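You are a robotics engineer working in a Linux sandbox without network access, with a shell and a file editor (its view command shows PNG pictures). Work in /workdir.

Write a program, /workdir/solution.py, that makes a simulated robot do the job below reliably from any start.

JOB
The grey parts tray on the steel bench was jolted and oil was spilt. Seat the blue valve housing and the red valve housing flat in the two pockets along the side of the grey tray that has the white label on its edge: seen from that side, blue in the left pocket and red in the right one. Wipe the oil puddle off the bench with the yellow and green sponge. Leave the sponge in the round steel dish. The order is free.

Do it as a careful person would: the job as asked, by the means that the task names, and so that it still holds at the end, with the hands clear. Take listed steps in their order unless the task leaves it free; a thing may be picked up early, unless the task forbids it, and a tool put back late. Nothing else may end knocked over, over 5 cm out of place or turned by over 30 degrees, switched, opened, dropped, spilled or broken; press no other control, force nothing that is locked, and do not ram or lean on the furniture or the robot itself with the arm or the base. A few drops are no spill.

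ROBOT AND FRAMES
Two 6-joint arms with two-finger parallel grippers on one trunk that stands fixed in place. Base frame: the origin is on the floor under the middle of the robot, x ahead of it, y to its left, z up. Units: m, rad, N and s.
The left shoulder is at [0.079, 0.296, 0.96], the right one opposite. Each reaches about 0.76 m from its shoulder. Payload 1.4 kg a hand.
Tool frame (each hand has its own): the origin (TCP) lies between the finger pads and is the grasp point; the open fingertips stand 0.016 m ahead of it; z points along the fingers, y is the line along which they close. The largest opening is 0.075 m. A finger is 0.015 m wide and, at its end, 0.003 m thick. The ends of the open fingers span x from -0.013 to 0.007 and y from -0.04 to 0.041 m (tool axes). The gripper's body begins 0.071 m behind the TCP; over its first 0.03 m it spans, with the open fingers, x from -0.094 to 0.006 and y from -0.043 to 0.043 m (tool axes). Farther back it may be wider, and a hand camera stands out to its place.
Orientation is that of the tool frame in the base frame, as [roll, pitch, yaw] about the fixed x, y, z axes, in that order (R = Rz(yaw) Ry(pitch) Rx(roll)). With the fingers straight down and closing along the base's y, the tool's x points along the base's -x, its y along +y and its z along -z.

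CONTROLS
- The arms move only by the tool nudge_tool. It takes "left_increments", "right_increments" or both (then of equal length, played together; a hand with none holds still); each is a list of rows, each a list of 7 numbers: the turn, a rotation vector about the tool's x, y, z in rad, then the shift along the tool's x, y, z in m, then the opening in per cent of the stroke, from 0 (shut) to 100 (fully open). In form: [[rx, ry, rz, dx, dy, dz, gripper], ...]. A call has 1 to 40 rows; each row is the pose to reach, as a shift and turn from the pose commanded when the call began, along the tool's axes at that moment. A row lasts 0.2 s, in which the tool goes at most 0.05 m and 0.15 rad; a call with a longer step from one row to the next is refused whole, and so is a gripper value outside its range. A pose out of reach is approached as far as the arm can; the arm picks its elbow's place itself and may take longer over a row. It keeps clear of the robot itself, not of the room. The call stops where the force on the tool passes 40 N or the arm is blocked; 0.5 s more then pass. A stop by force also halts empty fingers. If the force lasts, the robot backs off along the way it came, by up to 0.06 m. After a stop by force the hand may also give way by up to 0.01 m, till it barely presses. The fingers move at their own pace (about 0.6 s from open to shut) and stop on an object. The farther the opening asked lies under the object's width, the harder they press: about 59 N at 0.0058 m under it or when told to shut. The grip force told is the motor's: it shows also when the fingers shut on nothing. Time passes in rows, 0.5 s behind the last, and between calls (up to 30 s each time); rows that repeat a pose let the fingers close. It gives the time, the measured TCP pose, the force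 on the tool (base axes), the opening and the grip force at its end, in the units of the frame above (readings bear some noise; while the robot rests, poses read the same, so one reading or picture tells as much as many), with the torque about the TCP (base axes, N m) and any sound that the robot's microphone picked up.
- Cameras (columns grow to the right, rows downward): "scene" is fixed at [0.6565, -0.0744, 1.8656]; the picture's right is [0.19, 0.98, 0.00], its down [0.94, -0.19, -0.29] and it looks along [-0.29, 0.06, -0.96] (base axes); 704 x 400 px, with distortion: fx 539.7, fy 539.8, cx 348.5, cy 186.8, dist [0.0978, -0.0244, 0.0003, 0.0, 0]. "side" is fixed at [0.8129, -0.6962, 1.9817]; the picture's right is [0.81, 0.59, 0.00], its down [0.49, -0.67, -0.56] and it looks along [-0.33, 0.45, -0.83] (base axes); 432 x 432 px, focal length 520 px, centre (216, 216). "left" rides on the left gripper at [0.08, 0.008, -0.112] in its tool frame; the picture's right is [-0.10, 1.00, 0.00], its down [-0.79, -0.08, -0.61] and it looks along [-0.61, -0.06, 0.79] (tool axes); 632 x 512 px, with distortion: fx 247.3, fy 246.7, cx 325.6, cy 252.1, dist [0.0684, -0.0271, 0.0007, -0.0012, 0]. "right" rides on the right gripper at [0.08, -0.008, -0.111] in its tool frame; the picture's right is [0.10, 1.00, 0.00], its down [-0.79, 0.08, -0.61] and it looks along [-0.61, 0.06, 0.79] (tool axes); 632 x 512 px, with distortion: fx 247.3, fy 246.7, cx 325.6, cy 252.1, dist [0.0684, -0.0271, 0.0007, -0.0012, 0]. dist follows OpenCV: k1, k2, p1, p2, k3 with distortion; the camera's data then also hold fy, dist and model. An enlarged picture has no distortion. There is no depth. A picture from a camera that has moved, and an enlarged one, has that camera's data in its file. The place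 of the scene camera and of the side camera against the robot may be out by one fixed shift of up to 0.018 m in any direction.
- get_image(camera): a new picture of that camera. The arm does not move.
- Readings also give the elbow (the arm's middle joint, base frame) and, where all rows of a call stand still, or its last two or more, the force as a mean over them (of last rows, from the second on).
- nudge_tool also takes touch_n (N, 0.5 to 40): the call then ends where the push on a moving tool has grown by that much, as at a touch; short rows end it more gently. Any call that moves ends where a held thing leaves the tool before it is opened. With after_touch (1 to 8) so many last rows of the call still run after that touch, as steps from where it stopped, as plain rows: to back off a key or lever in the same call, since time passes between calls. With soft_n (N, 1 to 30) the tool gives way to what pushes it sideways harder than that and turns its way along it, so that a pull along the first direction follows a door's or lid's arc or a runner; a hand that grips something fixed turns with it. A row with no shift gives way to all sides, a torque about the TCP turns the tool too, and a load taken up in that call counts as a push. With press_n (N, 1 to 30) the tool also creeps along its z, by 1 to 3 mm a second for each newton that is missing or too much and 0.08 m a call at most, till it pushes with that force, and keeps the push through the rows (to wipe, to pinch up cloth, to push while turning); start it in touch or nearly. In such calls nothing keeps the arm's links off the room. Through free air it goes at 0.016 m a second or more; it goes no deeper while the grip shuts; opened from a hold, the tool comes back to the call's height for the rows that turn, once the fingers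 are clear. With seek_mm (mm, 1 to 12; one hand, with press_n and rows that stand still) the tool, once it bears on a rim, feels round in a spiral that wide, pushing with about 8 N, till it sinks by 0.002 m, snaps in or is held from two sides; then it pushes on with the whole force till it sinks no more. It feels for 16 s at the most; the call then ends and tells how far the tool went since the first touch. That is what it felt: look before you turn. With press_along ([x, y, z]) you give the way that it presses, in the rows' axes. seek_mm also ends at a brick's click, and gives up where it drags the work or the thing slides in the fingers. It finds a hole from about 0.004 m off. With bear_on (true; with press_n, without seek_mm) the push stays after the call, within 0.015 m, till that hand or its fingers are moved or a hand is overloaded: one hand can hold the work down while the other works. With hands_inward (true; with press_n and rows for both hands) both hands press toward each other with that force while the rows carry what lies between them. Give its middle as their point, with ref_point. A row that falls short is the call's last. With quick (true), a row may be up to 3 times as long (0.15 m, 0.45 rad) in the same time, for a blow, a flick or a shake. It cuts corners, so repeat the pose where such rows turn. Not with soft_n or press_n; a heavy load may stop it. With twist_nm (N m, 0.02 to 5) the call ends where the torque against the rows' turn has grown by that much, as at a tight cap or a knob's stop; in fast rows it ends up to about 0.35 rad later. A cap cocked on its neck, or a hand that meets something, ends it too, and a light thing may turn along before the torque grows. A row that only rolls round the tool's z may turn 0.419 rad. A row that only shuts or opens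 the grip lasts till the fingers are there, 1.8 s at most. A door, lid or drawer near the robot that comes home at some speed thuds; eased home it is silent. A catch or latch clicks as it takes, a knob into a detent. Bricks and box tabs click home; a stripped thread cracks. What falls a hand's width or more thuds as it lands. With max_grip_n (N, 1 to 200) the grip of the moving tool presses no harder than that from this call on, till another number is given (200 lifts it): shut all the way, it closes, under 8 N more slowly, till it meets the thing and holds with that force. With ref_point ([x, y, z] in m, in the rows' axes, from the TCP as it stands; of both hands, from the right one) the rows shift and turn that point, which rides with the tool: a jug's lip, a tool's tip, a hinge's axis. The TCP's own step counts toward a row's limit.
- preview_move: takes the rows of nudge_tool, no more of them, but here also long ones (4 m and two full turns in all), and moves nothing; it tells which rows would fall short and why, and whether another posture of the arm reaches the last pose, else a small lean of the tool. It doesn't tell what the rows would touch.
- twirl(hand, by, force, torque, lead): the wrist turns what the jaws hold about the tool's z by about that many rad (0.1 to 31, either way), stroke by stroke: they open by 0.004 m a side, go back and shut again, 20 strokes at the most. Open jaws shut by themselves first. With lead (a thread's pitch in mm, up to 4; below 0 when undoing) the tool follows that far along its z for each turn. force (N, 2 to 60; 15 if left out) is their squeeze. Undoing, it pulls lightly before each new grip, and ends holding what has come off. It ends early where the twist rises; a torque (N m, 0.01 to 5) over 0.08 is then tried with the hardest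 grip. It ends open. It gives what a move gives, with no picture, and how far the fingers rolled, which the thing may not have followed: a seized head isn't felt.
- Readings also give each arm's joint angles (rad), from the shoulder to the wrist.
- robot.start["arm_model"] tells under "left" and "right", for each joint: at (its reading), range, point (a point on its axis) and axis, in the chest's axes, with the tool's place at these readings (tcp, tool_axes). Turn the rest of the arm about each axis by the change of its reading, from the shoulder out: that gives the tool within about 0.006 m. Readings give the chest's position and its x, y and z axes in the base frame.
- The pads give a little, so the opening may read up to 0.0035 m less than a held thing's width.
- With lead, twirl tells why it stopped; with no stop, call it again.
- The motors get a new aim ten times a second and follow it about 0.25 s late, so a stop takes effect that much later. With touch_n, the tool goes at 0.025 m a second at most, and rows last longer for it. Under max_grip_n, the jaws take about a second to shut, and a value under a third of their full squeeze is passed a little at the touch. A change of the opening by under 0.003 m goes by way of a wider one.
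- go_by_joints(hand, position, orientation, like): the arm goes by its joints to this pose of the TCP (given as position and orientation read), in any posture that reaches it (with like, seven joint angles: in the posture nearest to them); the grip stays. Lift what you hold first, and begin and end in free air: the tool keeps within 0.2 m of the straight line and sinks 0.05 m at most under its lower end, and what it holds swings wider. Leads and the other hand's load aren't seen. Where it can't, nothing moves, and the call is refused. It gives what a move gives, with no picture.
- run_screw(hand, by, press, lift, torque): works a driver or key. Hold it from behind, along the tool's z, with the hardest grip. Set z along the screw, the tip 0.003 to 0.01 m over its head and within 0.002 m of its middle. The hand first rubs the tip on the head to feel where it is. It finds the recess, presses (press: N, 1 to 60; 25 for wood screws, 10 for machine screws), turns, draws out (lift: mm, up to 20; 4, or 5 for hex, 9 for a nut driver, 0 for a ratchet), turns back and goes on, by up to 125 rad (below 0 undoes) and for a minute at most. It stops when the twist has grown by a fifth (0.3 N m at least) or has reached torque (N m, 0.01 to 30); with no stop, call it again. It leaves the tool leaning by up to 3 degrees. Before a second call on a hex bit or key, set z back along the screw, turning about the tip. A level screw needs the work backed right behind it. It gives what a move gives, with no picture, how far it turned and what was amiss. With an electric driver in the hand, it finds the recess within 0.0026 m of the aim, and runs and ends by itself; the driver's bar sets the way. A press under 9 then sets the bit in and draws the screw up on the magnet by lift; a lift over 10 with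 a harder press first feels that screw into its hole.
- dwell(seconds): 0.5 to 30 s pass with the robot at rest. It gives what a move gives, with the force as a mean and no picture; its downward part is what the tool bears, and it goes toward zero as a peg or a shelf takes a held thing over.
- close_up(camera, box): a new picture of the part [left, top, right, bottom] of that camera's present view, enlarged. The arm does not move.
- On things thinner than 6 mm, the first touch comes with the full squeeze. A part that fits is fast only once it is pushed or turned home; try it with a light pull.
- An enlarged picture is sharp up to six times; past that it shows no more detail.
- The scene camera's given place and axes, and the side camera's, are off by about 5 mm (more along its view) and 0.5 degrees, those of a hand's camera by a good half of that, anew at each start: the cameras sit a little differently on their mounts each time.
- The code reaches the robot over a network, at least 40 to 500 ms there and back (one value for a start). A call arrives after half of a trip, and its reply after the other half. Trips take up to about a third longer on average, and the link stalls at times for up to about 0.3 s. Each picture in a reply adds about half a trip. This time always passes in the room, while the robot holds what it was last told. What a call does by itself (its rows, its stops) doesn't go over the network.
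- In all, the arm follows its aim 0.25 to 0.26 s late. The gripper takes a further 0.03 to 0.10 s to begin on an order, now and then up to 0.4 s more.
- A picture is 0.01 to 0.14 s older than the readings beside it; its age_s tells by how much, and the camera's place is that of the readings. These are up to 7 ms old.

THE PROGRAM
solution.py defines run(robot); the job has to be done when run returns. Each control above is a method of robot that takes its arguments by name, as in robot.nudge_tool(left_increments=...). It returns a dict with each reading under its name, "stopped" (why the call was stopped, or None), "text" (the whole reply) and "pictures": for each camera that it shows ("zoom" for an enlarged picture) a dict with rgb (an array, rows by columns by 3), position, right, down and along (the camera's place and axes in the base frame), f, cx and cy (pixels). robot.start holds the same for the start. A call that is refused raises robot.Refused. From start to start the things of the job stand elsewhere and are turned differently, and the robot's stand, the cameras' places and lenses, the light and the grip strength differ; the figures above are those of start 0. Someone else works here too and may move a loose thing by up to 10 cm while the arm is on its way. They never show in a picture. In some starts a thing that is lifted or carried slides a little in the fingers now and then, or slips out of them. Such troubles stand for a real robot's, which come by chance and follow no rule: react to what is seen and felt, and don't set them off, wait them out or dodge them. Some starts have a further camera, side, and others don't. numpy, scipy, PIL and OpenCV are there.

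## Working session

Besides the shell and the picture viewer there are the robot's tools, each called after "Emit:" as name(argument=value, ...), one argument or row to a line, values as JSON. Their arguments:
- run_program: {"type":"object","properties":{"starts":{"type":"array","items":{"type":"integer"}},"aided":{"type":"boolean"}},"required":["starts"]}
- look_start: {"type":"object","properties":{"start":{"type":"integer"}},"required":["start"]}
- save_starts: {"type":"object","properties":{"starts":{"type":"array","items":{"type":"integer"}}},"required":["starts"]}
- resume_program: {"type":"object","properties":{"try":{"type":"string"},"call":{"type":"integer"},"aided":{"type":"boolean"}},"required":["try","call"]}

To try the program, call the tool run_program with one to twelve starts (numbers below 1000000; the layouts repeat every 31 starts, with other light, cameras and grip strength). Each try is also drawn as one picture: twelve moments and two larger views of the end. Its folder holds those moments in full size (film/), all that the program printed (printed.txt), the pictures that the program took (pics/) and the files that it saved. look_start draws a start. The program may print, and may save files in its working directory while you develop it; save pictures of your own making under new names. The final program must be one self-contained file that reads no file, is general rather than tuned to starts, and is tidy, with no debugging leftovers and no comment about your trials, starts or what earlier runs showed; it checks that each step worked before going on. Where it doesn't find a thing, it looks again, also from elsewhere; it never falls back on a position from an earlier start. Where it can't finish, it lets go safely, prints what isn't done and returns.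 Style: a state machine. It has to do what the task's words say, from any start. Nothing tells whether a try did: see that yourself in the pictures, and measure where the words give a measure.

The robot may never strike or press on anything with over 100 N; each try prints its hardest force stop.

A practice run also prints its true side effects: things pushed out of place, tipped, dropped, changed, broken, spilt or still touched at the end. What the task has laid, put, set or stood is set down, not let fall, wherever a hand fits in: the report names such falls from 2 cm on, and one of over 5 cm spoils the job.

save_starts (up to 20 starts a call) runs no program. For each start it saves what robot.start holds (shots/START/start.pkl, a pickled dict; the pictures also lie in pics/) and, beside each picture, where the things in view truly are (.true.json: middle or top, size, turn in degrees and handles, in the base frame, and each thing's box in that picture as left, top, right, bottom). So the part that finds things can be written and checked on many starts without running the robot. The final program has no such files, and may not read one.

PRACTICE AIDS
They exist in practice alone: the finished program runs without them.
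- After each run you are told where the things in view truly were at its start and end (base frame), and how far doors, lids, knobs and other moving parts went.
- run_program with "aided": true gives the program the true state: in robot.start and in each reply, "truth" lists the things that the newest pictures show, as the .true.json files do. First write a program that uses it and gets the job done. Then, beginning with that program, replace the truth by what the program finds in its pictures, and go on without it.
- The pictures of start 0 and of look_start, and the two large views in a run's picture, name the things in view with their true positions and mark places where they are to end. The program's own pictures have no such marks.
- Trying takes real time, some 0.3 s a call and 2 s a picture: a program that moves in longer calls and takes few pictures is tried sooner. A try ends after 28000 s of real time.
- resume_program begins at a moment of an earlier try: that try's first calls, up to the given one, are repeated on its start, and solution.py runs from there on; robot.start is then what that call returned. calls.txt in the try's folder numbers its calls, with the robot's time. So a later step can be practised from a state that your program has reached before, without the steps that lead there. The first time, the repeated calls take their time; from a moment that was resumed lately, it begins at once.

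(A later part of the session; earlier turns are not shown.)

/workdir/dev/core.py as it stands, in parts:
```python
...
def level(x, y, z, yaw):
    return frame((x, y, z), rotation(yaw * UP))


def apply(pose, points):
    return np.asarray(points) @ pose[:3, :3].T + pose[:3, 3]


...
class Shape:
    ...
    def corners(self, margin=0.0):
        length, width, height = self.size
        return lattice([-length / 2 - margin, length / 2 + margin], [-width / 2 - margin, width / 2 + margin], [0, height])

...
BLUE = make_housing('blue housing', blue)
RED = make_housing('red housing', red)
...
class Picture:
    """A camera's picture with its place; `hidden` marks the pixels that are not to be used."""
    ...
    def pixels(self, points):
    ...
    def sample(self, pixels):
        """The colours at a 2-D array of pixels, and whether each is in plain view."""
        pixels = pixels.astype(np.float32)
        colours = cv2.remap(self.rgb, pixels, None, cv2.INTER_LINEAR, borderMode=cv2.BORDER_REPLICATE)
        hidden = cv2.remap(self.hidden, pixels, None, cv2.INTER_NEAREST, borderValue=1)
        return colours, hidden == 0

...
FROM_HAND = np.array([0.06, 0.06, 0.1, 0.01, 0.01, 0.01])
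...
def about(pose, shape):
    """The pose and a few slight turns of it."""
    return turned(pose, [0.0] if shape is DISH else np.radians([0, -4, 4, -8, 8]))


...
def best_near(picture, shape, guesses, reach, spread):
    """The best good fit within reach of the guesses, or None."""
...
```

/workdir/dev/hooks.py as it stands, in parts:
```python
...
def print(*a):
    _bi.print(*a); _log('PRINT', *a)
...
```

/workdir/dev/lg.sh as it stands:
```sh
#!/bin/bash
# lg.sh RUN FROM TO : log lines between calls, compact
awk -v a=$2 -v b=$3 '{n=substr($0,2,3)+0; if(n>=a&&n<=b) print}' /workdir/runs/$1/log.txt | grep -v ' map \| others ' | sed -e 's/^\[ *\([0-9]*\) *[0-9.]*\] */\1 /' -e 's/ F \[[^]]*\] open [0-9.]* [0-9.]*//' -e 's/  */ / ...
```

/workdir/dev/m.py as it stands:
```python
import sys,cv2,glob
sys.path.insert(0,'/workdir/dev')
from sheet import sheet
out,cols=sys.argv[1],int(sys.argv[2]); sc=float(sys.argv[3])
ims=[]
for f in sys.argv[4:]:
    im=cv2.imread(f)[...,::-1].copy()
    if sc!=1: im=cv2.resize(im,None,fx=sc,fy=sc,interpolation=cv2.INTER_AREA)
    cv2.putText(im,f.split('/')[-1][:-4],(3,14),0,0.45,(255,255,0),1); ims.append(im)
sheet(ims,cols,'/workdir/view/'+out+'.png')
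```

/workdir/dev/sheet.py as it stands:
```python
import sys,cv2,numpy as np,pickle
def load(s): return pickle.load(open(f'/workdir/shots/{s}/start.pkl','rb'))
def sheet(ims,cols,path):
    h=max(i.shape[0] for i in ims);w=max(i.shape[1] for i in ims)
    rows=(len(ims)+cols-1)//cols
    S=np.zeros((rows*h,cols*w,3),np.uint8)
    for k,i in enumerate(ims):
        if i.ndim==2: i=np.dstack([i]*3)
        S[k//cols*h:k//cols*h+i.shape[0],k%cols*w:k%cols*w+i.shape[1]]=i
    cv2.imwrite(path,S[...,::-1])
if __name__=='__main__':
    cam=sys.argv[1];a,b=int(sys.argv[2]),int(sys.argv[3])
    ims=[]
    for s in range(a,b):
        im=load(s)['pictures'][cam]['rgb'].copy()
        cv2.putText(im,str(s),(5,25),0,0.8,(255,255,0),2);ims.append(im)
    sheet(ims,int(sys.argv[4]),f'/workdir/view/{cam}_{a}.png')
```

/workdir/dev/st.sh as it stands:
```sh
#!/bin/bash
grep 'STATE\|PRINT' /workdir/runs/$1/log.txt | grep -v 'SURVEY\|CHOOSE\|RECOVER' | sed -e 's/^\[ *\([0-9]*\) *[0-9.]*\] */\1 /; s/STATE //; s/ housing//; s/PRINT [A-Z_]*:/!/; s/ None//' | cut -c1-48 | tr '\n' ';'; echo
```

Emit:
run_program(
  starts=[93,96,97,98,100,101,102],
)

```text
start 93: the program ran to its end; ended at 225 s after 137 calls; force stops 0; side effects: none; picture: runs/018_start93/film.png
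truly, at the start (base frame, m): valve housing middle [0.395, 0.166, 0.811], turned 96.0 degrees; grey tray first pocket top [0.474, 0.377, 0.808], turned -90.0 degrees; valve housing middle [0.529, 0.125, 0.811], turned -106.0 degrees; grey tray second pocket top [0.474, 0.283, 0.808], turned -90.0 degrees; sponge middle [0.557, 0.019, 0.816]; screw dish top [0.523, -0.407, 0.814], turned -76.0 degrees; part tray middle [0.51, 0.33, 0.808], turned -90.0 degrees; valve housing middle [0.546, 0.377, 0.819], turned -90.0 degrees; valve housing middle [0.546, 0.283, 0.819], turned -90.0 degrees
truly, at the end (base frame, m): valve housing middle [0.475, 0.378, 0.819], turned -89.0 degrees; grey tray first pocket top [0.474, 0.377, 0.808], turned -90.0 degrees; valve housing middle [0.475, 0.284, 0.819], turned -90.0 degrees; grey tray second pocket top [0.474, 0.283, 0.808], turned -90.0 degrees; sponge middle [0.525, -0.409, 0.83]; screw dish top [0.523, -0.407, 0.814], turned -76.0 degrees; steel parts dish middle [0.523, -0.407, 0.821], turned -76.0 degrees; part tray middle [0.51, 0.33, 0.808], turned -90.0 degrees; valve housing middle [0.546, 0.377, 0.819], turned -90.0 degrees; valve housing middle [0.546, 0.283, 0.819], turned -90.0 degrees
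truly, parts that move: cell lamp switch turns from 0 (shut) to 90 (open) degrees: 90 at the start, 90 to 90 on the way, 90 at the end; start button slides from 0 (shut) to 4 (open) mm: -0 at the start, -0 to -0 on the way, -0 at the end; reset button slides from 0 (shut) to 4 (open) mm: -0 at the start, -0 to -0 on the way, -0 at the end; tools drawer slides from 0 (shut) to 400 (open) mm: 0 at the start, 0 to 0 on the way, 0 at the end; spares drawer slides from 0 (shut) to 400 (open) mm: 0 at the start, 0 to 0 on the way, 0 at the end; ultrasonic bath timer knob turns from 0 (shut) to 270 (open) degrees: 0 at the start, 0 to 0 on the way, 0 at the end
SEAT: the blue housing is not in the fingers
The job is done.
calls 137 clock 224.5 cpu 35

start 96: the program ran to its end; ended at 255 s after 145 calls; force stops 0; side effects: none; picture: runs/018_start96/film.png
truly, at the start (base frame, m): valve housing middle [0.405, 0.153, 0.811], turned -2.0 degrees; grey tray first pocket top [0.424, 0.377, 0.808], turned -90.0 degrees; valve housing middle [0.504, 0.136, 0.811], turned -69.0 degrees; grey tray second pocket top [0.424, 0.283, 0.808], turned -90.0 degrees; sponge middle [0.363, 0.069, 0.816]; screw dish top [0.405, -0.389, 0.814], turned 100.0 degrees; valve housing middle [0.496, 0.283, 0.819], turned -90.0 degrees; part tray middle [0.46, 0.33, 0.808], turned -90.0 degrees; valve housing middle [0.496, 0.377, 0.819], turned -90.0 degrees; steel parts dish middle [0.405, -0.389, 0.821], turned 100.0 degrees; code reader middle [0.674, -0.149, 0.883], turned -160.0 degrees; part tray middle [0.662, 0.15, 0.808], turned -92.0 degrees
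truly, at the end (base frame, m): valve housing middle [0.423, 0.379, 0.819], turned -90.0 degrees; grey tray first pocket top [0.424, 0.377, 0.808], turned -90.0 degrees; valve housing middle [0.424, 0.284, 0.819], turned -90.0 degrees; grey tray second pocket top [0.424, 0.283, 0.808], turned -90.0 degrees; sponge middle [0.407, -0.391, 0.83]; screw dish top [0.405, -0.389, 0.814], turned 100.0 degrees; steel parts dish middle [0.405, -0.389, 0.821], turned 100.0 degrees; part tray middle [0.46, 0.33, 0.808], turned -90.0 degrees; valve housing middle [0.496, 0.377, 0.819], turned -90.0 degrees; valve housing middle [0.496, 0.283, 0.819], turned -90.0 degrees; cell lamp switch middle [0.645, 0.532, 0.867], turned to 90.0 degrees (shut 0.0, open 90.0); tools drawer middle [0.484, -0.349, 0.647], slid to 0.0 (shut 0.0, open 0.4); start button middle [0.645, 0.582, 0.862], slid to -0.0 (shut 0.0, open 0.004)
truly, parts that move: cell lamp switch turns from 0 (shut) to 90 (open) degrees: 90 at the start, 90 to 90 on the way, 90 at the end; start button slides from 0 (shut) to 4 (open) mm: -0 at the start, -0 to -0 on the way, -0 at the end; parts scale tare button slides from 0 (shut) to 2 (open) mm: -0 at the start, -0 to -0 on the way, -0 at the end; tools drawer slides from 0 (shut) to 400 (open) mm: 0 at the start, 0 to 0 on the way, 0 at the end; spares drawer slides from 0 (shut) to 400 (open) mm: 0 at the start, 0 to 0 on the way, 0 at the end; reset button slides from 0 (shut) to 4 (open) mm: -0 at the start, -0 to -0 on the way, -0 at the end
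SEAT: the blue housing is not in the fingers
SEAT: the blue housing is not in the fingers
The job is done.
calls 145 clock 254.3 cpu 22

start 97: the program ran to its end; ended at 199 s after 118 calls; force stops 0; side effects: none; picture: runs/018_start97/film.png
truly, at the start (base frame, m): valve housing middle [0.418, 0.092, 0.811], turned -47.0 degrees; grey tray first pocket top [0.424, 0.327, 0.808], turned -90.0 degrees; valve housing middle [0.525, 0.107, 0.811], turned -32.0 degrees; grey tray second pocket top [0.424, 0.233, 0.808], turned -90.0 degrees; sponge middle [0.526, -0.065, 0.816]; screw dish top [0.399, -0.374, 0.814], turned 126.0 degrees; steel parts dish middle [0.399, -0.374, 0.821], turned 126.0 degrees; valve housing middle [0.496, 0.327, 0.819], turned -90.0 degrees; part tray middle [0.46, 0.28, 0.808], turned -90.0 degrees; code reader middle [0.674, -0.199, 0.883], turned -160.0 degrees; valve housing middle [0.496, 0.233, 0.819], turned -90.0 degrees; cell lamp switch middle [0.645, 0.482, 0.867], turned to 90.0 degrees (shut 0.0, open 90.0); start button middle [0.645, 0.532, 0.862], slid to -0.0 (shut 0.0, open 0.004); reset button middle [0.645, 0.578, 0.862], slid to -0.0 (shut 0.0, open 0.004)
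truly, at the end (base frame, m): valve housing middle [0.424, 0.328, 0.819], turned -90.0 degrees; grey tray first pocket top [0.424, 0.327, 0.808], turned -90.0 degrees; valve housing middle [0.424, 0.235, 0.819], turned -90.0 degrees; grey tray second pocket top [0.424, 0.233, 0.808], turned -90.0 degrees; sponge middle [0.403, -0.376, 0.83]; screw dish top [0.399, -0.374, 0.814], turned 126.0 degrees; steel parts dish middle [0.399, -0.374, 0.821], turned 126.0 degrees; valve housing middle [0.496, 0.327, 0.819], turned -90.0 degrees; part tray middle [0.46, 0.28, 0.808], turned -90.0 degrees; valve housing middle [0.496, 0.233, 0.819], turned -90.0 degrees; tools drawer middle [0.483, -0.399, 0.647], slid to 0.0 (shut 0.0, open 0.4)
truly, parts that move: cell lamp switch turns from 0 (shut) to 90 (open) degrees: 90 at the start, 90 to 90 on the way, 90 at the end; start button slides from 0 (shut) to 4 (open) mm: -0 at the start, -0 to -0 on the way, -0 at the end; reset button slides from 0 (shut) to 4 (open) mm: -0 at the start, -0 to -0 on the way, -0 at the end; tools drawer slides from 0 (shut) to 400 (open) mm: 0 at the start, 0 to 0 on the way, 0 at the end; spares drawer slides from 0 (shut) to 400 (open) mm: 0 at the start, 0 to 0 on the way, 0 at the end
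The job is done.
calls 118 clock 198.2 cpu 22

start 98: the program ran to its end; ended at 265 s after 230 calls; force stops 0; side effects: none; picture: runs/018_start98/film.png
truly, at the start (base frame, m): valve housing middle [0.447, 0.097, 0.811], turned 36.0 degrees; grey tray first pocket top [0.474, 0.327, 0.808], turned -90.0 degrees; valve housing middle [0.58, 0.088, 0.811], turned -167.0 degrees; grey tray second pocket top [0.474, 0.233, 0.808], turned -90.0 degrees; sponge middle [0.466, -0.027, 0.816]; screw dish top [0.516, -0.407, 0.814], turned 167.0 degrees; part tray middle [0.51, 0.28, 0.808], turned -90.0 degrees; valve housing middle [0.546, 0.233, 0.819], turned -90.0 degrees; valve housing middle [0.546, 0.327, 0.819], turned -90.0 degrees; steel parts dish middle [0.516, -0.407, 0.821], turned 167.0 degrees; code reader middle [0.724, -0.199, 0.883], turned -160.0 degrees
truly, at the end (base frame, m): valve housing middle [0.475, 0.326, 0.819], turned -90.0 degrees; grey tray first pocket top [0.474, 0.327, 0.808], turned -90.0 degrees; valve housing middle [0.483, 0.15, 0.814], turned 154.0 degrees; grey tray second pocket top [0.474, 0.233, 0.808], turned -90.0 degrees; sponge middle [0.521, -0.408, 0.83]; screw dish top [0.516, -0.407, 0.814], turned 167.0 degrees; steel parts dish middle [0.516, -0.407, 0.821], turned 167.0 degrees; part tray middle [0.51, 0.28, 0.808], turned -90.0 degrees; valve housing middle [0.546, 0.327, 0.819], turned -90.0 degrees
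truly, parts that move: cell lamp switch turns from 0 (shut) to 90 (open) degrees: 90 at the start, 90 to 90 on the way, 90 at the end; start button slides from 0 (shut) to 4 (open) mm: -0 at the start, -0 to -0 on the way, -0 at the end; reset button slides from 0 (shut) to 4 (open) mm: -0 at the start, -0 to -0 on the way, -0 at the end; tools drawer slides from 0 (shut) to 400 (open) mm: 0 at the start, 0 to 0 on the way, 0 at the end; spares drawer slides from 0 (shut) to 400 (open) mm: 0 at the start, 0 to 0 on the way, 0 at the end; ultrasonic bath timer knob turns from 0 (shut) to 270 (open) degrees: 0 at the start, 0 to 0 on the way, 0 at the end
PICK: the red housing is not in the fingers
SEAT: the red housing is not in the fingers
APPROACH: the left camera does not show the red housing
Not done: the red housing is not seated
calls 230 clock 265.4 cpu 53

start 100: the program ran to its end; ended at 174 s after 117 calls; force stops 0; side effects: none; picture: runs/018_start100/film.png
truly, at the start (base frame, m): valve housing middle [0.434, 0.1, 0.811], turned 66.0 degrees; grey tray first pocket top [0.424, 0.327, 0.808], turned -90.0 degrees; valve housing middle [0.535, 0.114, 0.811], turned 177.0 degrees; grey tray second pocket top [0.424, 0.233, 0.808], turned -90.0 degrees; sponge middle [0.353, -0.011, 0.816]; screw dish top [0.432, -0.313, 0.814], turned 71.0 degrees; part tray middle [0.46, 0.28, 0.808], turned -90.0 degrees; valve housing middle [0.496, 0.233, 0.819], turned -90.0 degrees; valve housing middle [0.496, 0.327, 0.819], turned -90.0 degrees; steel parts dish middle [0.432, -0.313, 0.821], turned 71.0 degrees; part tray middle [0.662, 0.1, 0.808], turned -92.0 degrees; dust plug middle [0.698, 0.159, 0.835], turned -92.0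 degrees; code reader middle [0.674, -0.199, 0.883], turned -160.0 degrees; valve housing middle [0.7, 0.146, 0.819], turned -92.0 degrees; dust plug middle [0.695, 0.065, 0.835], turned -92.0 degrees
truly, at the end (base frame, m): valve housing middle [0.424, 0.327, 0.819], turned -90.0 degrees; grey tray first pocket top [0.424, 0.327, 0.808], turned -90.0 degrees; valve housing middle [0.424, 0.232, 0.819], turned -90.0 degrees; grey tray second pocket top [0.424, 0.233, 0.808], turned -90.0 degrees; sponge middle [0.432, -0.314, 0.83]; screw dish top [0.432, -0.313, 0.814], turned 71.0 degrees; steel parts dish middle [0.432, -0.313, 0.821], turned 71.0 degrees; valve housing middle [0.496, 0.327, 0.819], turned -90.0 degrees; part tray middle [0.46, 0.28, 0.808], turned -90.0 degrees; valve housing middle [0.496, 0.233, 0.819], turned -90.0 degrees; cell lamp switch middle [0.645, 0.482, 0.867], turned to 90.0 degrees (shut 0.0, open 90.0); tools drawer middle [0.483, -0.399, 0.647], slid to 0.0 (shut 0.0, open 0.4)
truly, parts that move: cell lamp switch turns from 0 (shut) to 90 (open) degrees: 90 at the start, 90 to 90 on the way, 90 at the end; start button slides from 0 (shut) to 4 (open) mm: -0 at the start, -0 to -0 on the way, -0 at the end; tools drawer slides from 0 (shut) to 400 (open) mm: 0 at the start, 0 to 0 on the way, 0 at the end; reset button slides from 0 (shut) to 4 (open) mm: -0 at the start, -0 to -0 on the way, -0 at the end
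The job is done.
calls 117 clock 174.0 cpu 20

start 101: the program ran to its end; ended at 179 s after 117 calls; force stops 0; side effects: none; picture: runs/018_start101/film.png
truly, at the start (base frame, m): valve housing middle [0.397, 0.137, 0.811], turned -7.0 degrees; grey tray first pocket top [0.474, 0.377, 0.808], turned -90.0 degrees; valve housing middle [0.592, 0.144, 0.811], turned 0.0 degrees; grey tray second pocket top [0.474, 0.283, 0.808], turned -90.0 degrees; sponge middle [0.435, 0.053, 0.816]; screw dish top [0.468, -0.318, 0.814], turned 172.0 degrees; part tray middle [0.51, 0.33, 0.808], turned -90.0 degrees; valve housing middle [0.546, 0.283, 0.819], turned -90.0 degrees; steel parts dish middle [0.468, -0.318, 0.821], turned 172.0 degrees; valve housing middle [0.546, 0.377, 0.819], turned -90.0 degrees
truly, at the end (base frame, m): valve housing middle [0.473, 0.377, 0.819], turned -90.0 degrees; grey tray first pocket top [0.473, 0.377, 0.808], turned -91.0 degrees; valve housing middle [0.473, 0.284, 0.819], turned -91.0 degrees; grey tray second pocket top [0.472, 0.283, 0.808], turned -91.0 degrees; sponge middle [0.471, -0.318, 0.83]; screw dish top [0.468, -0.318, 0.814], turned 172.0 degrees; steel parts dish middle [0.468, -0.318, 0.821], turned 172.0 degrees; part tray middle [0.508, 0.33, 0.808], turned -91.0 degrees; valve housing middle [0.545, 0.376, 0.819], turned -91.0 degrees; valve housing middle [0.544, 0.282, 0.819], turned -90.0 degrees
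truly, parts that move: cell lamp switch turns from 0 (shut) to 90 (open) degrees: 90 at the start, 90 to 90 on the way, 90 at the end; start button slides from 0 (shut) to 4 (open) mm: -0 at the start, -0 to -0 on the way, -0 at the end; reset button slides from 0 (shut) to 4 (open) mm: -0 at the start, -0 to -0 on the way, -0 at the end; tools drawer slides from 0 (shut) to 400 (open) mm: 0 at the start, 0 to 0 on the way, 0 at the end; spares drawer slides from 0 (shut) to 400 (open) mm: 0 at the start, 0 to 0 on the way, 0 at the end
The job is done.
calls 117 clock 178.6 cpu 27

start 102: the program ran to its end; ended at 207 s after 138 calls; force stops 0; side effects: none; picture: runs/018_start102/film.png
truly, at the start (base frame, m): valve housing middle [0.389, 0.164, 0.811], turned -161.0 degrees; grey tray first pocket top [0.474, 0.377, 0.808], turned -90.0 degrees; valve housing middle [0.536, 0.165, 0.811], turned 52.0 degrees; grey tray second pocket top [0.474, 0.283, 0.808], turned -90.0 degrees; sponge middle [0.569, 0.021, 0.816]; screw dish top [0.473, -0.367, 0.814], turned -8.0 degrees; part tray middle [0.51, 0.33, 0.808], turned -90.0 degrees; valve housing middle [0.546, 0.283, 0.819], turned -90.0 degrees; valve housing middle [0.546, 0.377, 0.819], turned -90.0 degrees; steel parts dish middle [0.473, -0.367, 0.821], turned -8.0 degrees; part tray middle [0.712, 0.15, 0.808], turned -92.0 degrees
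truly, at the end (base frame, m): valve housing middle [0.472, 0.376, 0.819], turned -90.0 degrees; grey tray first pocket top [0.474, 0.377, 0.808], turned -90.0 degrees; valve housing middle [0.472, 0.283, 0.819], turned -90.0 degrees; grey tray second pocket top [0.474, 0.283, 0.808], turned -90.0 degrees; sponge middle [0.478, -0.366, 0.83]; screw dish top [0.473, -0.367, 0.814], turned -8.0 degrees; steel parts dish middle [0.473, -0.367, 0.821], turned -8.0 degrees; part tray middle [0.51, 0.33, 0.808], turned -90.0 degrees; valve housing middle [0.546, 0.377, 0.819], turned -90.0 degrees; valve housing middle [0.546, 0.283, 0.819], turned -90.0 degrees
truly, parts that move: cell lamp switch turns from 0 (shut) to 90 (open) degrees: 90 at the start, 90 to 90 on the way, 90 at the end; start button slides from 0 (shut) to 4 (open) mm: -0 at the start, -0 to -0 on the way, -0 at the end; reset button slides from 0 (shut) to 4 (open) mm: -0 at the start, -0 to -0 on the way, -0 at the end; test button slides from 0 (shut) to 4 (open) mm: -0 at the start, -0 to -0 on the way, -0 at the end; tools drawer slides from 0 (shut) to 400 (open) mm: 0 at the start, 0 to 0 on the way, 0 at the end
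The job is done.
calls 138 clock 207.3 cpu 27
```

```bash
cd /workdir; dev/st.sh 018_start98; dev/st.sh 018_start96; dev/st.sh 018_start93; ls runs/018_start98 | head -100 | tr '\n' ' '
```

```text
9 READ_LABEL;12 APPROACH blue;18 PICK blue;24 SEAT blue;39 APPROACH red;45 PICK red;49 ! the red is not in the fingers;54 APPROACH sponge;58 PICK sponge;62 WIPE sponge;90 STOW sponge;98 CHECK_BENCH sponge;102 APPROACH red;108 PICK red;113 SEAT red;115 ! the red is not in the fingers;145 SEARCH red;164 APPROACH red;168 ! the left camera does not show the red;197 SEARCH red;230 FINISH red;230 PRINT Not done: the red is not seated;230 PRINT calls 230 clock 265.4 cpu 53;
9 READ_LABEL;12 APPROACH blue;16 PICK blue;23 SEAT blue;25 ! the blue is not in the fingers;29 APPROACH red;34 PICK red;39 SEAT red;56 APPROACH blue;60 PICK blue;65 SEAT blue;67 ! the blue is not in the fingers;71 APPROACH sponge;76 PICK sponge;80 WIPE sponge;108 STOW sponge;116 CHECK_BENCH sponge;120 APPROACH blue;124 PICK blue;131 SEAT blue;145 FINISH blue;145 PRINT The job is done.;145 PRINT calls 145 clock 254.3 cpu 22;
8 READ_LABEL;11 APPROACH blue;15 PICK blue;20 SEAT blue;22 ! the blue is not in the fingers;26 APPROACH red;30 PICK red;35 SEAT red;51 APPROACH blue;57 PICK blue;63 SEAT blue;78 APPROACH sponge;85 FETCH sponge;92 APPROACH sponge;99 PICK sponge;103 WIPE sponge;125 STOW sponge;133 CHECK_BENCH sponge;137 FINISH sponge;137 PRINT The job is done.;137 PRINT calls 137 clock 224.5 cpu 35;
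c016_07.pkl c018_09.pkl c021_11.pkl c030_21.pkl c032_24.pkl c035_26.pkl c035_28.pkl c043_32.pkl c045_34.pkl c047_36.pkl c058_40.pkl c108_53.pkl c110_55.pkl calls.txt f009_01_oil.jpg f011_03_grey.jpg f011_04_grey.jpg f014_06_blue.jpg f016_08_blue.jpg f018_10_blue.jpg f021_12_blue.jpg f024_14_blue.jpg f024_15_load.jpg f028_18_grey.jpg f028_19_grey.jpg f030_22_grey.jpg f032_25_grey.jpg f035_27_grey.jpg f035_29_blue.jpg f041_31_red.jpg f043_33_red.jpg f045_35_red.jpg f047_37_red.jpg f056_39_sponge.jpg f058_41_sponge.jpg f062_43_load.jpg f090_44_oil.jpg f092_46_load.jpg f092_48_steel.jpg f092_49_steel.jpg f100_50_oil.jpg f104_52_red.jpg f108_54_red.jpg f110_56_red.jpg f113_58_red.jpg f113_59_load.jpg f120_60_red_BAD.jpg f121_61_red_BAD.jpg f122_62_red_BAD.jpg f123_63_red_BAD.jpg f125_64_red_BAD.jpg f126_65_red_BAD.jpg f127_66_red_BAD.jpg f128_67_red_BAD.jpg f130_68_red_BAD.jpg f131_69_red_BAD.jpg f132_70_red_BAD.jpg f133_71_red_BAD.jpg f136_72_red_BAD.jpg f137_73_red_BAD.jpg f138_74_red_BAD.jpg f139_75_red_BAD.jpg f141_76_red_BAD.jpg f142_77_red_BAD.jpg f143_78_red_BAD.jpg f144_79_red_BAD.jpg f148_80_red_BAD.jpg f149_81_red_BAD.jpg f150_82_red_BAD.jpg f153_83_red_BAD.jpg f154_84_red_BAD.jpg f155_85_red_BAD.jpg f158_86_red_BAD.jpg f159_87_red_BAD.jpg f160_88_red_BAD.jpg f163_89_red.jpg f166_91_grey.jpg f166_92_grey.jpg f166_94_red.jpg f166_95_red.jpg f166_96_red_BAD.jpg f168_100_red_BAD.jpg f168_98_red_BAD.jpg f168_99_red_BAD.jpg f172_101_red_BAD.jpg f173_102_red_BAD.jpg f174_103_red_BAD.jpg f175_104_red_BAD.jpg f177_105_red_BAD.jpg f178_106_red_BAD.jpg f179_107_red_BAD.jpg f180_108_red_BAD.jpg f182_109_red_BAD.jpg f183_110_red_BAD.jpg f184_111_red_BAD.jpg f185_112_red_BAD.jpg f188_113_red_BAD.jpg f189_114_red_BAD.jpg f190_115_red_BAD.jpg f191_116_red_BAD.jpg 
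```

View /workdir/runs/018_start98/film.png

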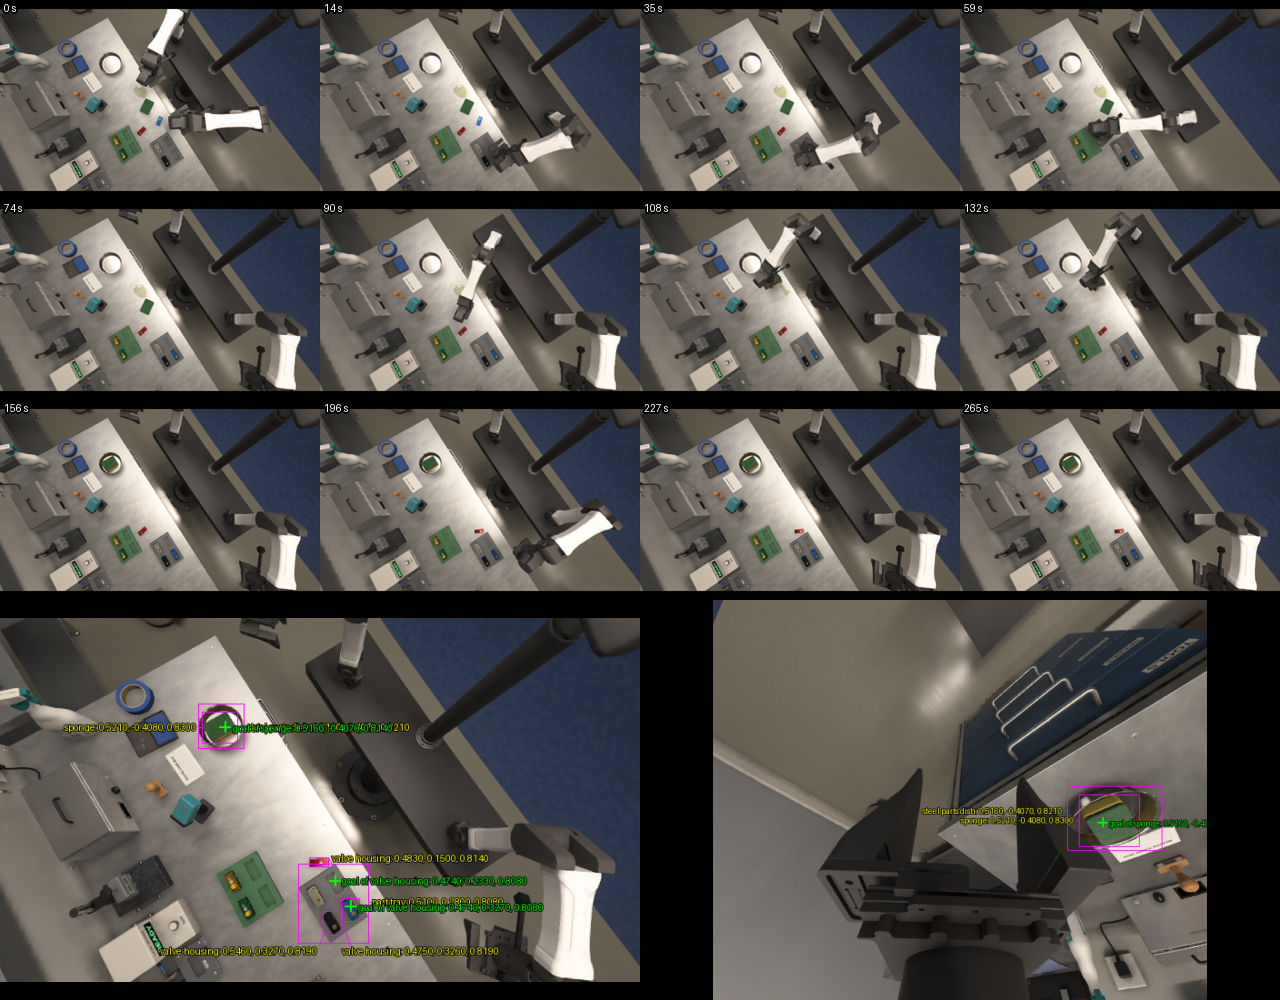

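```bash
cd /workdir; dev/lg.sh 018_start98 39 50; dev/lg.sh 018_start98 102 122; cd runs/018_start98; python3 ../../dev/m.py s98 3 0.66 f113_59_load.jpg f120_60_red_BAD.jpg f163_89_red.jpg f166_94_red.jpg f166_96_red_BAD.jpg f168_98_red_BAD.jpg
```

```text
39 fit tray 0.02 OK s0.91 c0.80 v1.00 (518.1,291.1,810.7) yaw0.2 tilt0.0
39 fit steel dish 0.02 OK s0.89 c1.00 v1.00 (528.7,-405.9,792.5) yaw-0.0 tilt0.0
39 fit sponge 0.02 OK s0.98 c1.00 v1.00 (474.9,-14.9,817.0) yaw32.1 tilt0.0
39 fit blue 0.02 OK s0.84 c0.95 v1.00 (484.3,337.7,813.4) yaw90.7 tilt1.4
39 fit red 0.02 OK s0.90 c0.97 v1.00 (589.6,99.7,801.8) yaw12.2 tilt0.0
39 oil 1590 [ 0.417 -0.181] [ 0.499 -0.081]
39 STATE CHOOSE blue
39 plan left red (589.8,99.7,800.0) yaw12.2 tilt0.0 tool (583.7,98.4,824.7) yaw-167.8 tilt36.0 open 0.054 base 31.0 34.0 2.3s
39 plan right sponge (475.5,-16.3,800.0) yaw32.1 tilt0.0 tool (472.9,-17.9,826.6) yaw-147.9 tilt8.0 open 0.075 base 4.6 8.7 0.1s
39 STATE APPROACH red
40 move left 18 (569.1,93.5,884.0) yaw-167.9 tilt35.9 miss [ 2.6 -1.1 0. ] 0.5 
41 fit red 0.04 OK s0.92 c0.80 v1.00 (583.0,101.4,787.8) yaw13.5 tilt3.6
41 err left [16.1 6.9 2.8] [-3.2 -0.7 -1.4]
41 plan left red (589.8,99.7,800.0) yaw12.2 tilt0.0 tool (584.4,98.5,825.6) yaw-167.8 tilt28.0 open 0.054 base 21.8 26.3 1.3s
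42 move left 7 (583.5,100.1,847.1) yaw-167.7 tilt27.8 miss [-0.9 1.6 -2. ] 0.3 
43 fit red 0.015 OK s0.93 c0.81 v1.00 (590.9,101.3,803.4) yaw12.3 tilt0.9
43 err left [14.5 4.9 -0.7] [-2.6 -1.3 -1.5]
44 move left 1 (583.1,99.2,845.7) yaw-167.7 tilt28.0 miss [-1.3 0.7 -3.4] 0.2 
45 fit red 0.015 OK s0.94 c0.80 v1.00 (589.8,99.7,800.1) yaw12.1 tilt0.2
45 err left [14.5 4.8 -0.9] [-2.4 -1.4 -1.4]
45 STATE PICK red
46 move left 3 (583.9,97.8,825.1) yaw-167.9 tilt28.0 miss [-0.5 -0.8 -0.4] 0.2 
47 fit red 0.015 OK s0.92 c0.75 v1.00 (589.5,99.6,800.2) yaw12.2 tilt0.4
47 err left [14.8 5. -1. ] [-2.7 -1.6 -1.4]
48 grip (0,) 0.027 56.9 (584.8,96.7,823.8) yaw-167.7 tilt28.2 
49 move left 4 (581.8,96.8,837.0) yaw-168.2 tilt27.3 miss [-3. 0.1 -4.8] 1.3 
49 PRINT PICK: the red is not in the fingers
49 STATE RECOVER red
50 move left 5 (586.9,95.0,861.0) yaw-167.1 tilt28.9 miss [ 5.1 -1.8 -26. ] 2.2 stopped in row 3 (left hand): the held thing left the tool; the comman
102 fit tray 0.02 OK s0.91 c0.80 v1.00 (518.1,291.1,810.8) yaw0.2 tilt0.0
102 fit steel dish 0.02 OK s0.87 c1.00 v1.00 (528.6,-405.7,792.8) yaw0.3 tilt0.0
102 fit sponge 0.02 OK s0.96 c1.00 v1.00 (531.8,-396.5,827.1) yaw-0.1 tilt0.1
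102 fit blue 0.02 OK s0.84 c0.95 v1.00 (484.2,338.6,812.2) yaw90.9 tilt0.0
102 fit red 0.02 OK s0.90 c0.97 v1.00 (583.9,103.3,805.3) yaw11.1 tilt0.0
102 oil 1590 [ 0.417 -0.181] [ 0.499 -0.081]
102 STATE CHOOSE sponge
102 plan left red (584.7,103.4,800.0) yaw11.1 tilt0.0 tool (579.7,102.5,825.9) yaw-168.9 tilt24.0 open 0.054 base 17.8 23.1 1.5s
102 STATE APPROACH red
103 move left 18 (572.0,97.0,893.9) yaw-169.0 tilt24.7 miss [ 4.3 -3.1 5.6] 0.8 
104 fit red 0.04 OK s0.91 c0.89 v1.00 (581.7,106.6,797.8) yaw12.8 tilt2.6
104 err left [16. 6.3 2.3] [-2.5 -0.9 -1.7]
104 plan left red (584.7,103.4,800.0) yaw11.1 tilt0.0 tool (579.2,102.4,825.6) yaw-168.9 tilt28.0 open 0.054 base 21.8 22.6 1.4s
105 move left 6 (575.5,104.2,846.0) yaw-169.3 tilt27.3 miss [-3.7 1.8 -3.1] 0.8 
106 move left 1 (577.5,103.8,846.6) yaw-168.9 tilt27.5 miss [-1.7 1.4 -2.5] 0.6 
107 move left 1 (579.6,102.5,849.5) yaw-169.0 tilt27.9 miss [0.4 0.1 0.4] 0.2 
108 fit red 0.015 OK s0.94 c0.81 v1.00 (584.7,102.8,803.1) yaw10.9 tilt0.4
108 err left [15.7 6.9 -0.8] [-2.5 -1.3 -1.5]
108 STATE PICK red
109 move left 3 (579.6,103.0,823.8) yaw-168.9 tilt28.0 miss [ 0.3 0.7 -1.8] 0.0 
110 fit red 0.015 OK s0.93 c0.74 v1.00 (584.7,104.5,799.8) yaw11.0 tilt0.3
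110 err left [15.5 6. -0.7] [-2.6 -1.6 -1.4]
111 grip (0,) 0.0274 57.0 (578.9,102.0,820.5) yaw-169.0 tilt28.2 
112 move left 4 (576.2,103.5,835.4) yaw-169.2 tilt27.5 miss [-2.7 1.5 -3.1] 0.8 
113 fit red 0.025 OK s0.69 c0.69 v0.72 (582.8,108.5,811.6) yaw8.7 tilt4.5
113 load s0.69 c0.69 (583.0,108.4,811.5) yaw8.7 tilt4.4 inhand [ 4.4 3.4 24.7] dturn [1.7 3.7 1.7]
113 STATE SEAT red
114 move left 2 (575.1,103.9,855.3) yaw-169.4 tilt27.1 miss [-1.1 0.4 -5.1] 0.6 
115 move left 18 (503.5,218.8,864.3) yaw116.1 tilt32.3 miss [ 24.6 -36.7 3.9] 24.2 stopped in row 16 (left hand): the held thing left the tool; the co
115 PRINT SEAT: the red is not in the fingers
115 STATE RECOVER red
116 move left 5 (504.8,218.3,912.6) yaw115.9 tilt32.4 miss [ 1.3 -0.5 -1.7] 0.2 
116 STATE SURVEY red
117 move left 18 (247.6,453.8,995.6) yaw-144.7 tilt3.4 miss [-0.8 -0.1 4.3] 0.6 
118 move left 2 (220.1,479.5,997.9) yaw-134.0 tilt0.4 miss [ 0.1 -0.5 -2.1] 0.4 
119 fit tray 0.02 OK s0.91 c0.80 v1.00 (518.1,291.2,810.6) yaw0.1 tilt0.0
119 fit steel dish 0.02 OK s0.86 c1.00 v1.00 (528.6,-405.6,792.8) yaw0.4 tilt0.0
119 fit sponge 0.02 OK s0.96 c1.00 v1.00 (531.9,-397.1,826.0) yaw-0.1 tilt0.0
119 fit blue 0.02 OK s0.84 c0.95 v1.00 (484.3,338.6,811.9) yaw90.9 tilt0.0
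120 fit red 0.01 BAD s0.47 c0.71 v1.00 (495.6,168.9,768.8) yaw154.3 tilt0.0
121 fit red 0.01 BAD s0.50 c0.90 v1.00 (493.5,164.4,769.2) yaw153.7 tilt0.0
122 fit red 0.01 BAD s0.43 c0.68 v1.00 (492.6,166.2,811.8) yaw-26.8 tilt0.0
```

View /workdir/view/s98.png

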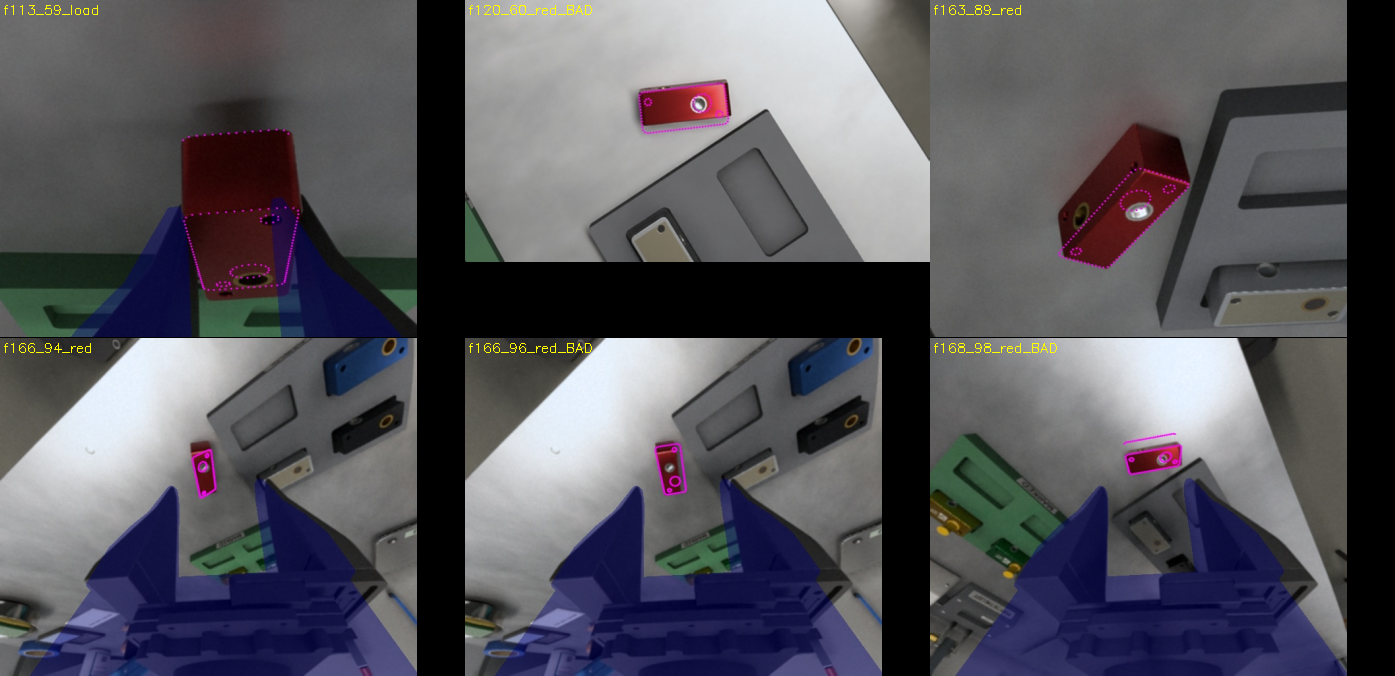

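```bash
cd /workdir; ls runs/018_start98/pics | sed -n '1,200p' | tr '\n' ' '; cat > dev/t_faces.py <<'E'
import sys, glob, pickle; sys.path.insert(0,'/workdir/dev')
from core import *
def load(f):
    d=pickle.load(open(f,'rb')); p=Picture.__new__(Picture); p.rgb=d['rgb'].astype(np.float32); p.hidden=d['hidden']; p.pose=d['pose']; p.focal=d['focal']; p.centre=d['centre']; p.dist=d['dist']; return p,d
if __name__=='__main__':
  tiles={1:[],-1:[]}
  for f in sorted(glob.glob('/workdir/runs/01[4-8]_*/c*.pkl')):
    p,d=load(f)
    if 'housing' not in d['shape']: continue
    sh=BLUE if 'blue' in d['shape'] else RED; k=d['things'][sh.name]
    e=apply(inv(k),p.eye); s=np.sign(e[1])
    if abs(e[1])/norm(e)<0.35: continue
    fit=best_near(p,sh,about(k,sh)+about(k@level(0,0,0,np.pi),sh),0.015,FROM_HAND)
    if not fit or fit.support<0.85: continue
    k=fit.pose; e=apply(inv(k),p.eye); s=int(np.sign(e[1]))
    xs,zs=np.meshgrid(np.arange(-0.032,0.032,0.0002),np.arange(0.024,-0.002,-0.0002))
    c,_=p.sample(p.pixels(apply(k,np.stack([xs,np.full_like(xs,s*0.014),zs],-1))))
    tiles[s].append(np.clip(c*1.5,0,255).astype(np.uint8))
    if min(map(len,tiles.values()))>=4: break
  print({k:len(v) for k,v in tiles.items()})
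  cv2.imwrite('/workdir/view/faces.png',np.vstack([np.hstack((v+v+v+v)[:4]) for v in tiles.values() if v])[...,::-1])
E
python3 dev/t_faces.py
```

```text
000_left.json 000_left.png 000_right.json 000_right.png 000_scene.json 000_scene.png 000_side.json 000_side.png 004_scene.json 004_scene.png 005_zoom.json 005_zoom.png 006_zoom.json 006_zoom.png 007_zoom.json 007_zoom.png 008_zoom.json 008_zoom.png 009_zoom.json 009_zoom.png 010_zoom.json 010_zoom.png 013_left.json 013_left.png 014_zoom.json 014_zoom.png 017_left.json 017_left.png 019_zoom.json 019_zoom.png 021_zoom.json 021_zoom.png 025_zoom.json 025_zoom.png 028_zoom.json 028_zoom.png 033_left.json 033_left.png 035_zoom.json 035_zoom.png 038_zoom.json 038_zoom.png 041_zoom.json 041_zoom.png 046_scene.json 046_scene.png 049_left.json 049_left.png 051_zoom.json 051_zoom.png 053_zoom.json 053_zoom.png 056_zoom.json 056_zoom.png 064_scene.json 064_scene.png 065_zoom.json 065_zoom.png 068_right.json 068_right.png 070_zoom.json 070_zoom.png 075_zoom.json 075_zoom.png 110_zoom.json 110_zoom.png 112_right.json 112_right.png 121_zoom.json 121_zoom.png 123_scene.json 123_scene.png 125_left.json 125_left.png 130_zoom.json 130_zoom.png 132_zoom.json 132_zoom.png 135_zoom.json 135_zoom.png 142_scene.json 142_scene.png 143_zoom.json 143_zoom.png 144_zoom.json 144_zoom.png 145_zoom.json 145_zoom.png 146_zoom.json 146_zoom.png 147_zoom.json 147_zoom.png 148_zoom.json 148_zoom.png 149_zoom.json 149_zoom.png 150_zoom.json 150_zoom.png 151_zoom.json 151_zoom.png 152_zoom.json 152_zoom.png 153_zoom.json 153_zoom.png 154_zoom.json 154_zoom.png 155_zoom.json 155_zoom.png 156_zoom.json 156_zoom.png 157_zoom.json 157_zoom.png 158_zoom.json 158_zoom.png 159_zoom.json 159_zoom.png 160_zoom.json 160_zoom.png 161_zoom.json 161_zoom.png 162_zoom.json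 162_zoom.png 163_zoom.json 163_zoom.png 164_zoom.json 164_zoom.png 165_zoom.json 165_zoom.png 166_zoom.json 166_zoom.png 167_zoom.json 167_zoom.png 168_zoom.json 168_zoom.png 171_left.json 171_left.png 172_zoom.json 172_zoom.png 173_zoom.json 173_zoom.png 174_zoom.json 174_zoom.png 176_left.json 176_left.png 177_zoom.json 177_zoom.png 178_zoom.json 178_zoom.png 179_zoom.json 179_zoom.png 181_left.json 181_left.png 182_zoom.json 182_zoom.png 183_zoom.json 183_zoom.png 184_zoom.json 184_zoom.png 186_left.json 186_left.png 187_zoom.json 187_zoom.png 191_left.json 191_left.png 194_left.json 194_left.png 197_scene.json 197_scene.png 198_zoom.json 198_zoom.png 199_zoom.json 199_zoom.png 200_zoom.json 200_zoom.png 201_zoom.json 201_zoom.png 202_zoom.json 202_zoom.png 203_zoom.json 203_zoom.png 204_zoom.json 204_zoom.png 205_zoom.json 205_zoom.png 206_zoom.json 206_zoom.png 207_zoom.json 207_zoom.png 208_zoom.json 208_zoom.png 209_zoom.json 209_zoom.png 210_zoom.json 210_zoom.png 211_zoom.json 211_zoom.png 212_zoom.json 212_zoom.png 213_zoom.json 213_zoom.png {1: 4, -1: 0}
```

View /workdir/view/faces.png

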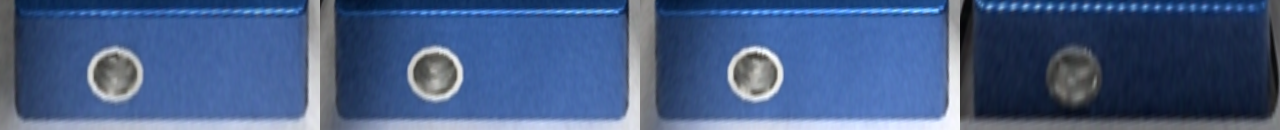

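```bash
cd /workdir; cat > dev/t_faces2.py <<'E'
import sys, glob, pickle; sys.path.insert(0,'/workdir/dev')
from core import *
from t_faces import load
tiles={1:[],-1:[]}
for f in sorted(glob.glob('/workdir/runs/01[4-8]_*/[cw]*.pkl')):
    p,d=load(f)
    if 'grey' not in d['shape']: continue
    for sh in (BLUE,RED):
        k=d['things'].get(sh.name)
        if k is None: continue
        e=apply(inv(k),p.eye)
        px=p.pixels(apply(k,sh.corners()))
        if abs(e[1])/norm(e)<0.45 or norm(e)>0.25 or px.min()<0 or px[:,0].max()>p.rgb.shape[1] or px[:,1].max()>p.rgb.shape[0]: continue
        fit=best_near(p,sh,about(k,sh)+about(k@level(0,0,0,np.pi),sh),0.02,FROM_HAND)
        if not fit or fit.support<0.8: continue
        k=fit.pose; e=apply(inv(k),p.eye); s=int(np.sign(e[1]))
        xs,zs=np.meshgrid(np.arange(-0.032,0.032,0.0002),np.arange(0.024,-0.002,-0.0002))
        c,_=p.sample(p.pixels(apply(k,np.stack([xs,np.full_like(xs,s*0.014),zs],-1))))
        tiles[s].append(np.clip(c*1.5,0,255).astype(np.uint8))
    if min(map(len,tiles.values()))>=4: break
print({k:len(v) for k,v in tiles.items()})
cv2.imwrite('/workdir/view/faces.png',np.vstack([np.hstack((v+v+v+v)[:4]) for v in tiles.values() if v])[...,::-1])
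E
python3 dev/t_faces2.py; cd runs/018_start98/pics; python3 ../../../dev/m.py s98b 4 0.5 143_zoom.png 1{48,59,65}_zoom.png 17{2,7}_zoom.png 18{2,7}_zoom.png
```

```text
{1: 0, -1: 1}
```

View /workdir/view/faces.png

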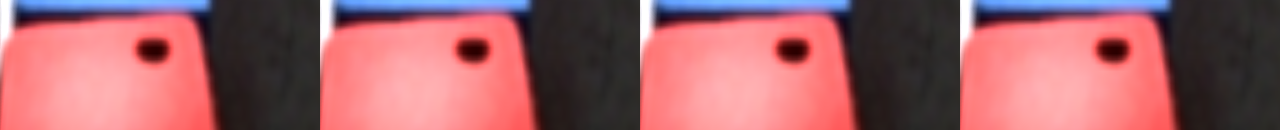

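View /workdir/view/s98b.png

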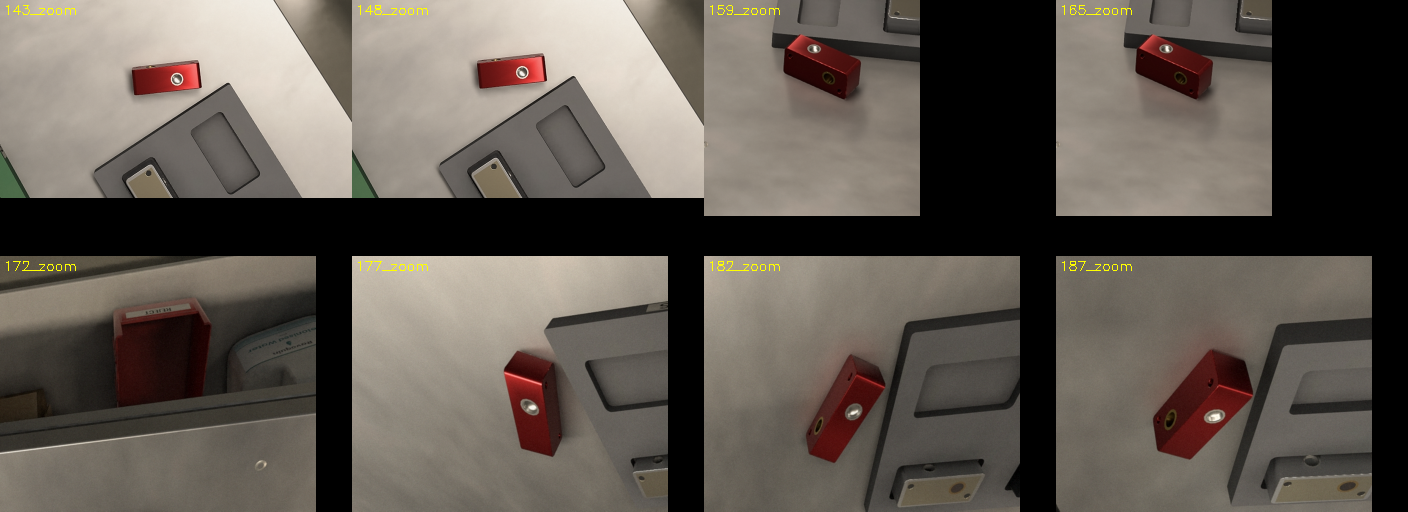

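```bash
cd /workdir; cat > dev/t_faces2.py <<'E'
import sys, glob, pickle; sys.path.insert(0,'/workdir/dev')
from core import *
from t_faces import load
tiles={1:[],-1:[]}
for f in sorted(glob.glob('/workdir/runs/01[4-8]_*/w*.pkl')):
    p,d=load(f)
    if 'housing' not in d['shape']: continue
    for sh in (BLUE,RED):
        k=d['things'].get(sh.name)
        if k is None or sh.name==d['shape']: continue
        e=apply(inv(k),p.eye)
        px=p.pixels(apply(k,sh.corners()))
        if abs(e[1])/norm(e)<0.4 or norm(e)>0.3 or px.min()<0 or px[:,0].max()>p.rgb.shape[1] or px[:,1].max()>p.rgb.shape[0] or k[2,3]>0.803: continue
        fit=best_near(p,sh,about(k,sh)+about(k@level(0,0,0,np.pi),sh),0.035,FROM_HAND)
        if not fit or fit.support<0.8 or fit.seen<0.9: continue
        k=fit.pose; e=apply(inv(k),p.eye); s=int(np.sign(e[1]))
        xs,zs=np.meshgrid(np.arange(-0.032,0.032,0.0003),np.arange(0.024,-0.002,-0.0003))
        c,_=p.sample(p.pixels(apply(k,np.stack([xs,np.full_like(xs,s*0.014),zs],-1))))
        xs,ys=np.meshgrid(np.arange(-0.032,0.032,0.0003),np.arange(0.016,-0.016,-0.0003))
        t,_=p.sample(p.pixels(apply(k,np.stack([xs,ys,np.full_like(xs,0.022)],-1))))
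        tiles[s].append(np.clip(np.vstack([t,c])*1.5,0,255).astype(np.uint8))
    if min(map(len,tiles.values()))>=6: break
print({k:len(v) for k,v in tiles.items()})
cv2.imwrite('/workdir/view/faces.png',np.vstack([np.hstack((v*6)[:6]) for v in tiles.values() if v])[...,::-1])
E
python3 dev/t_faces2.py
```

```text
{1: 4, -1: 4}
```

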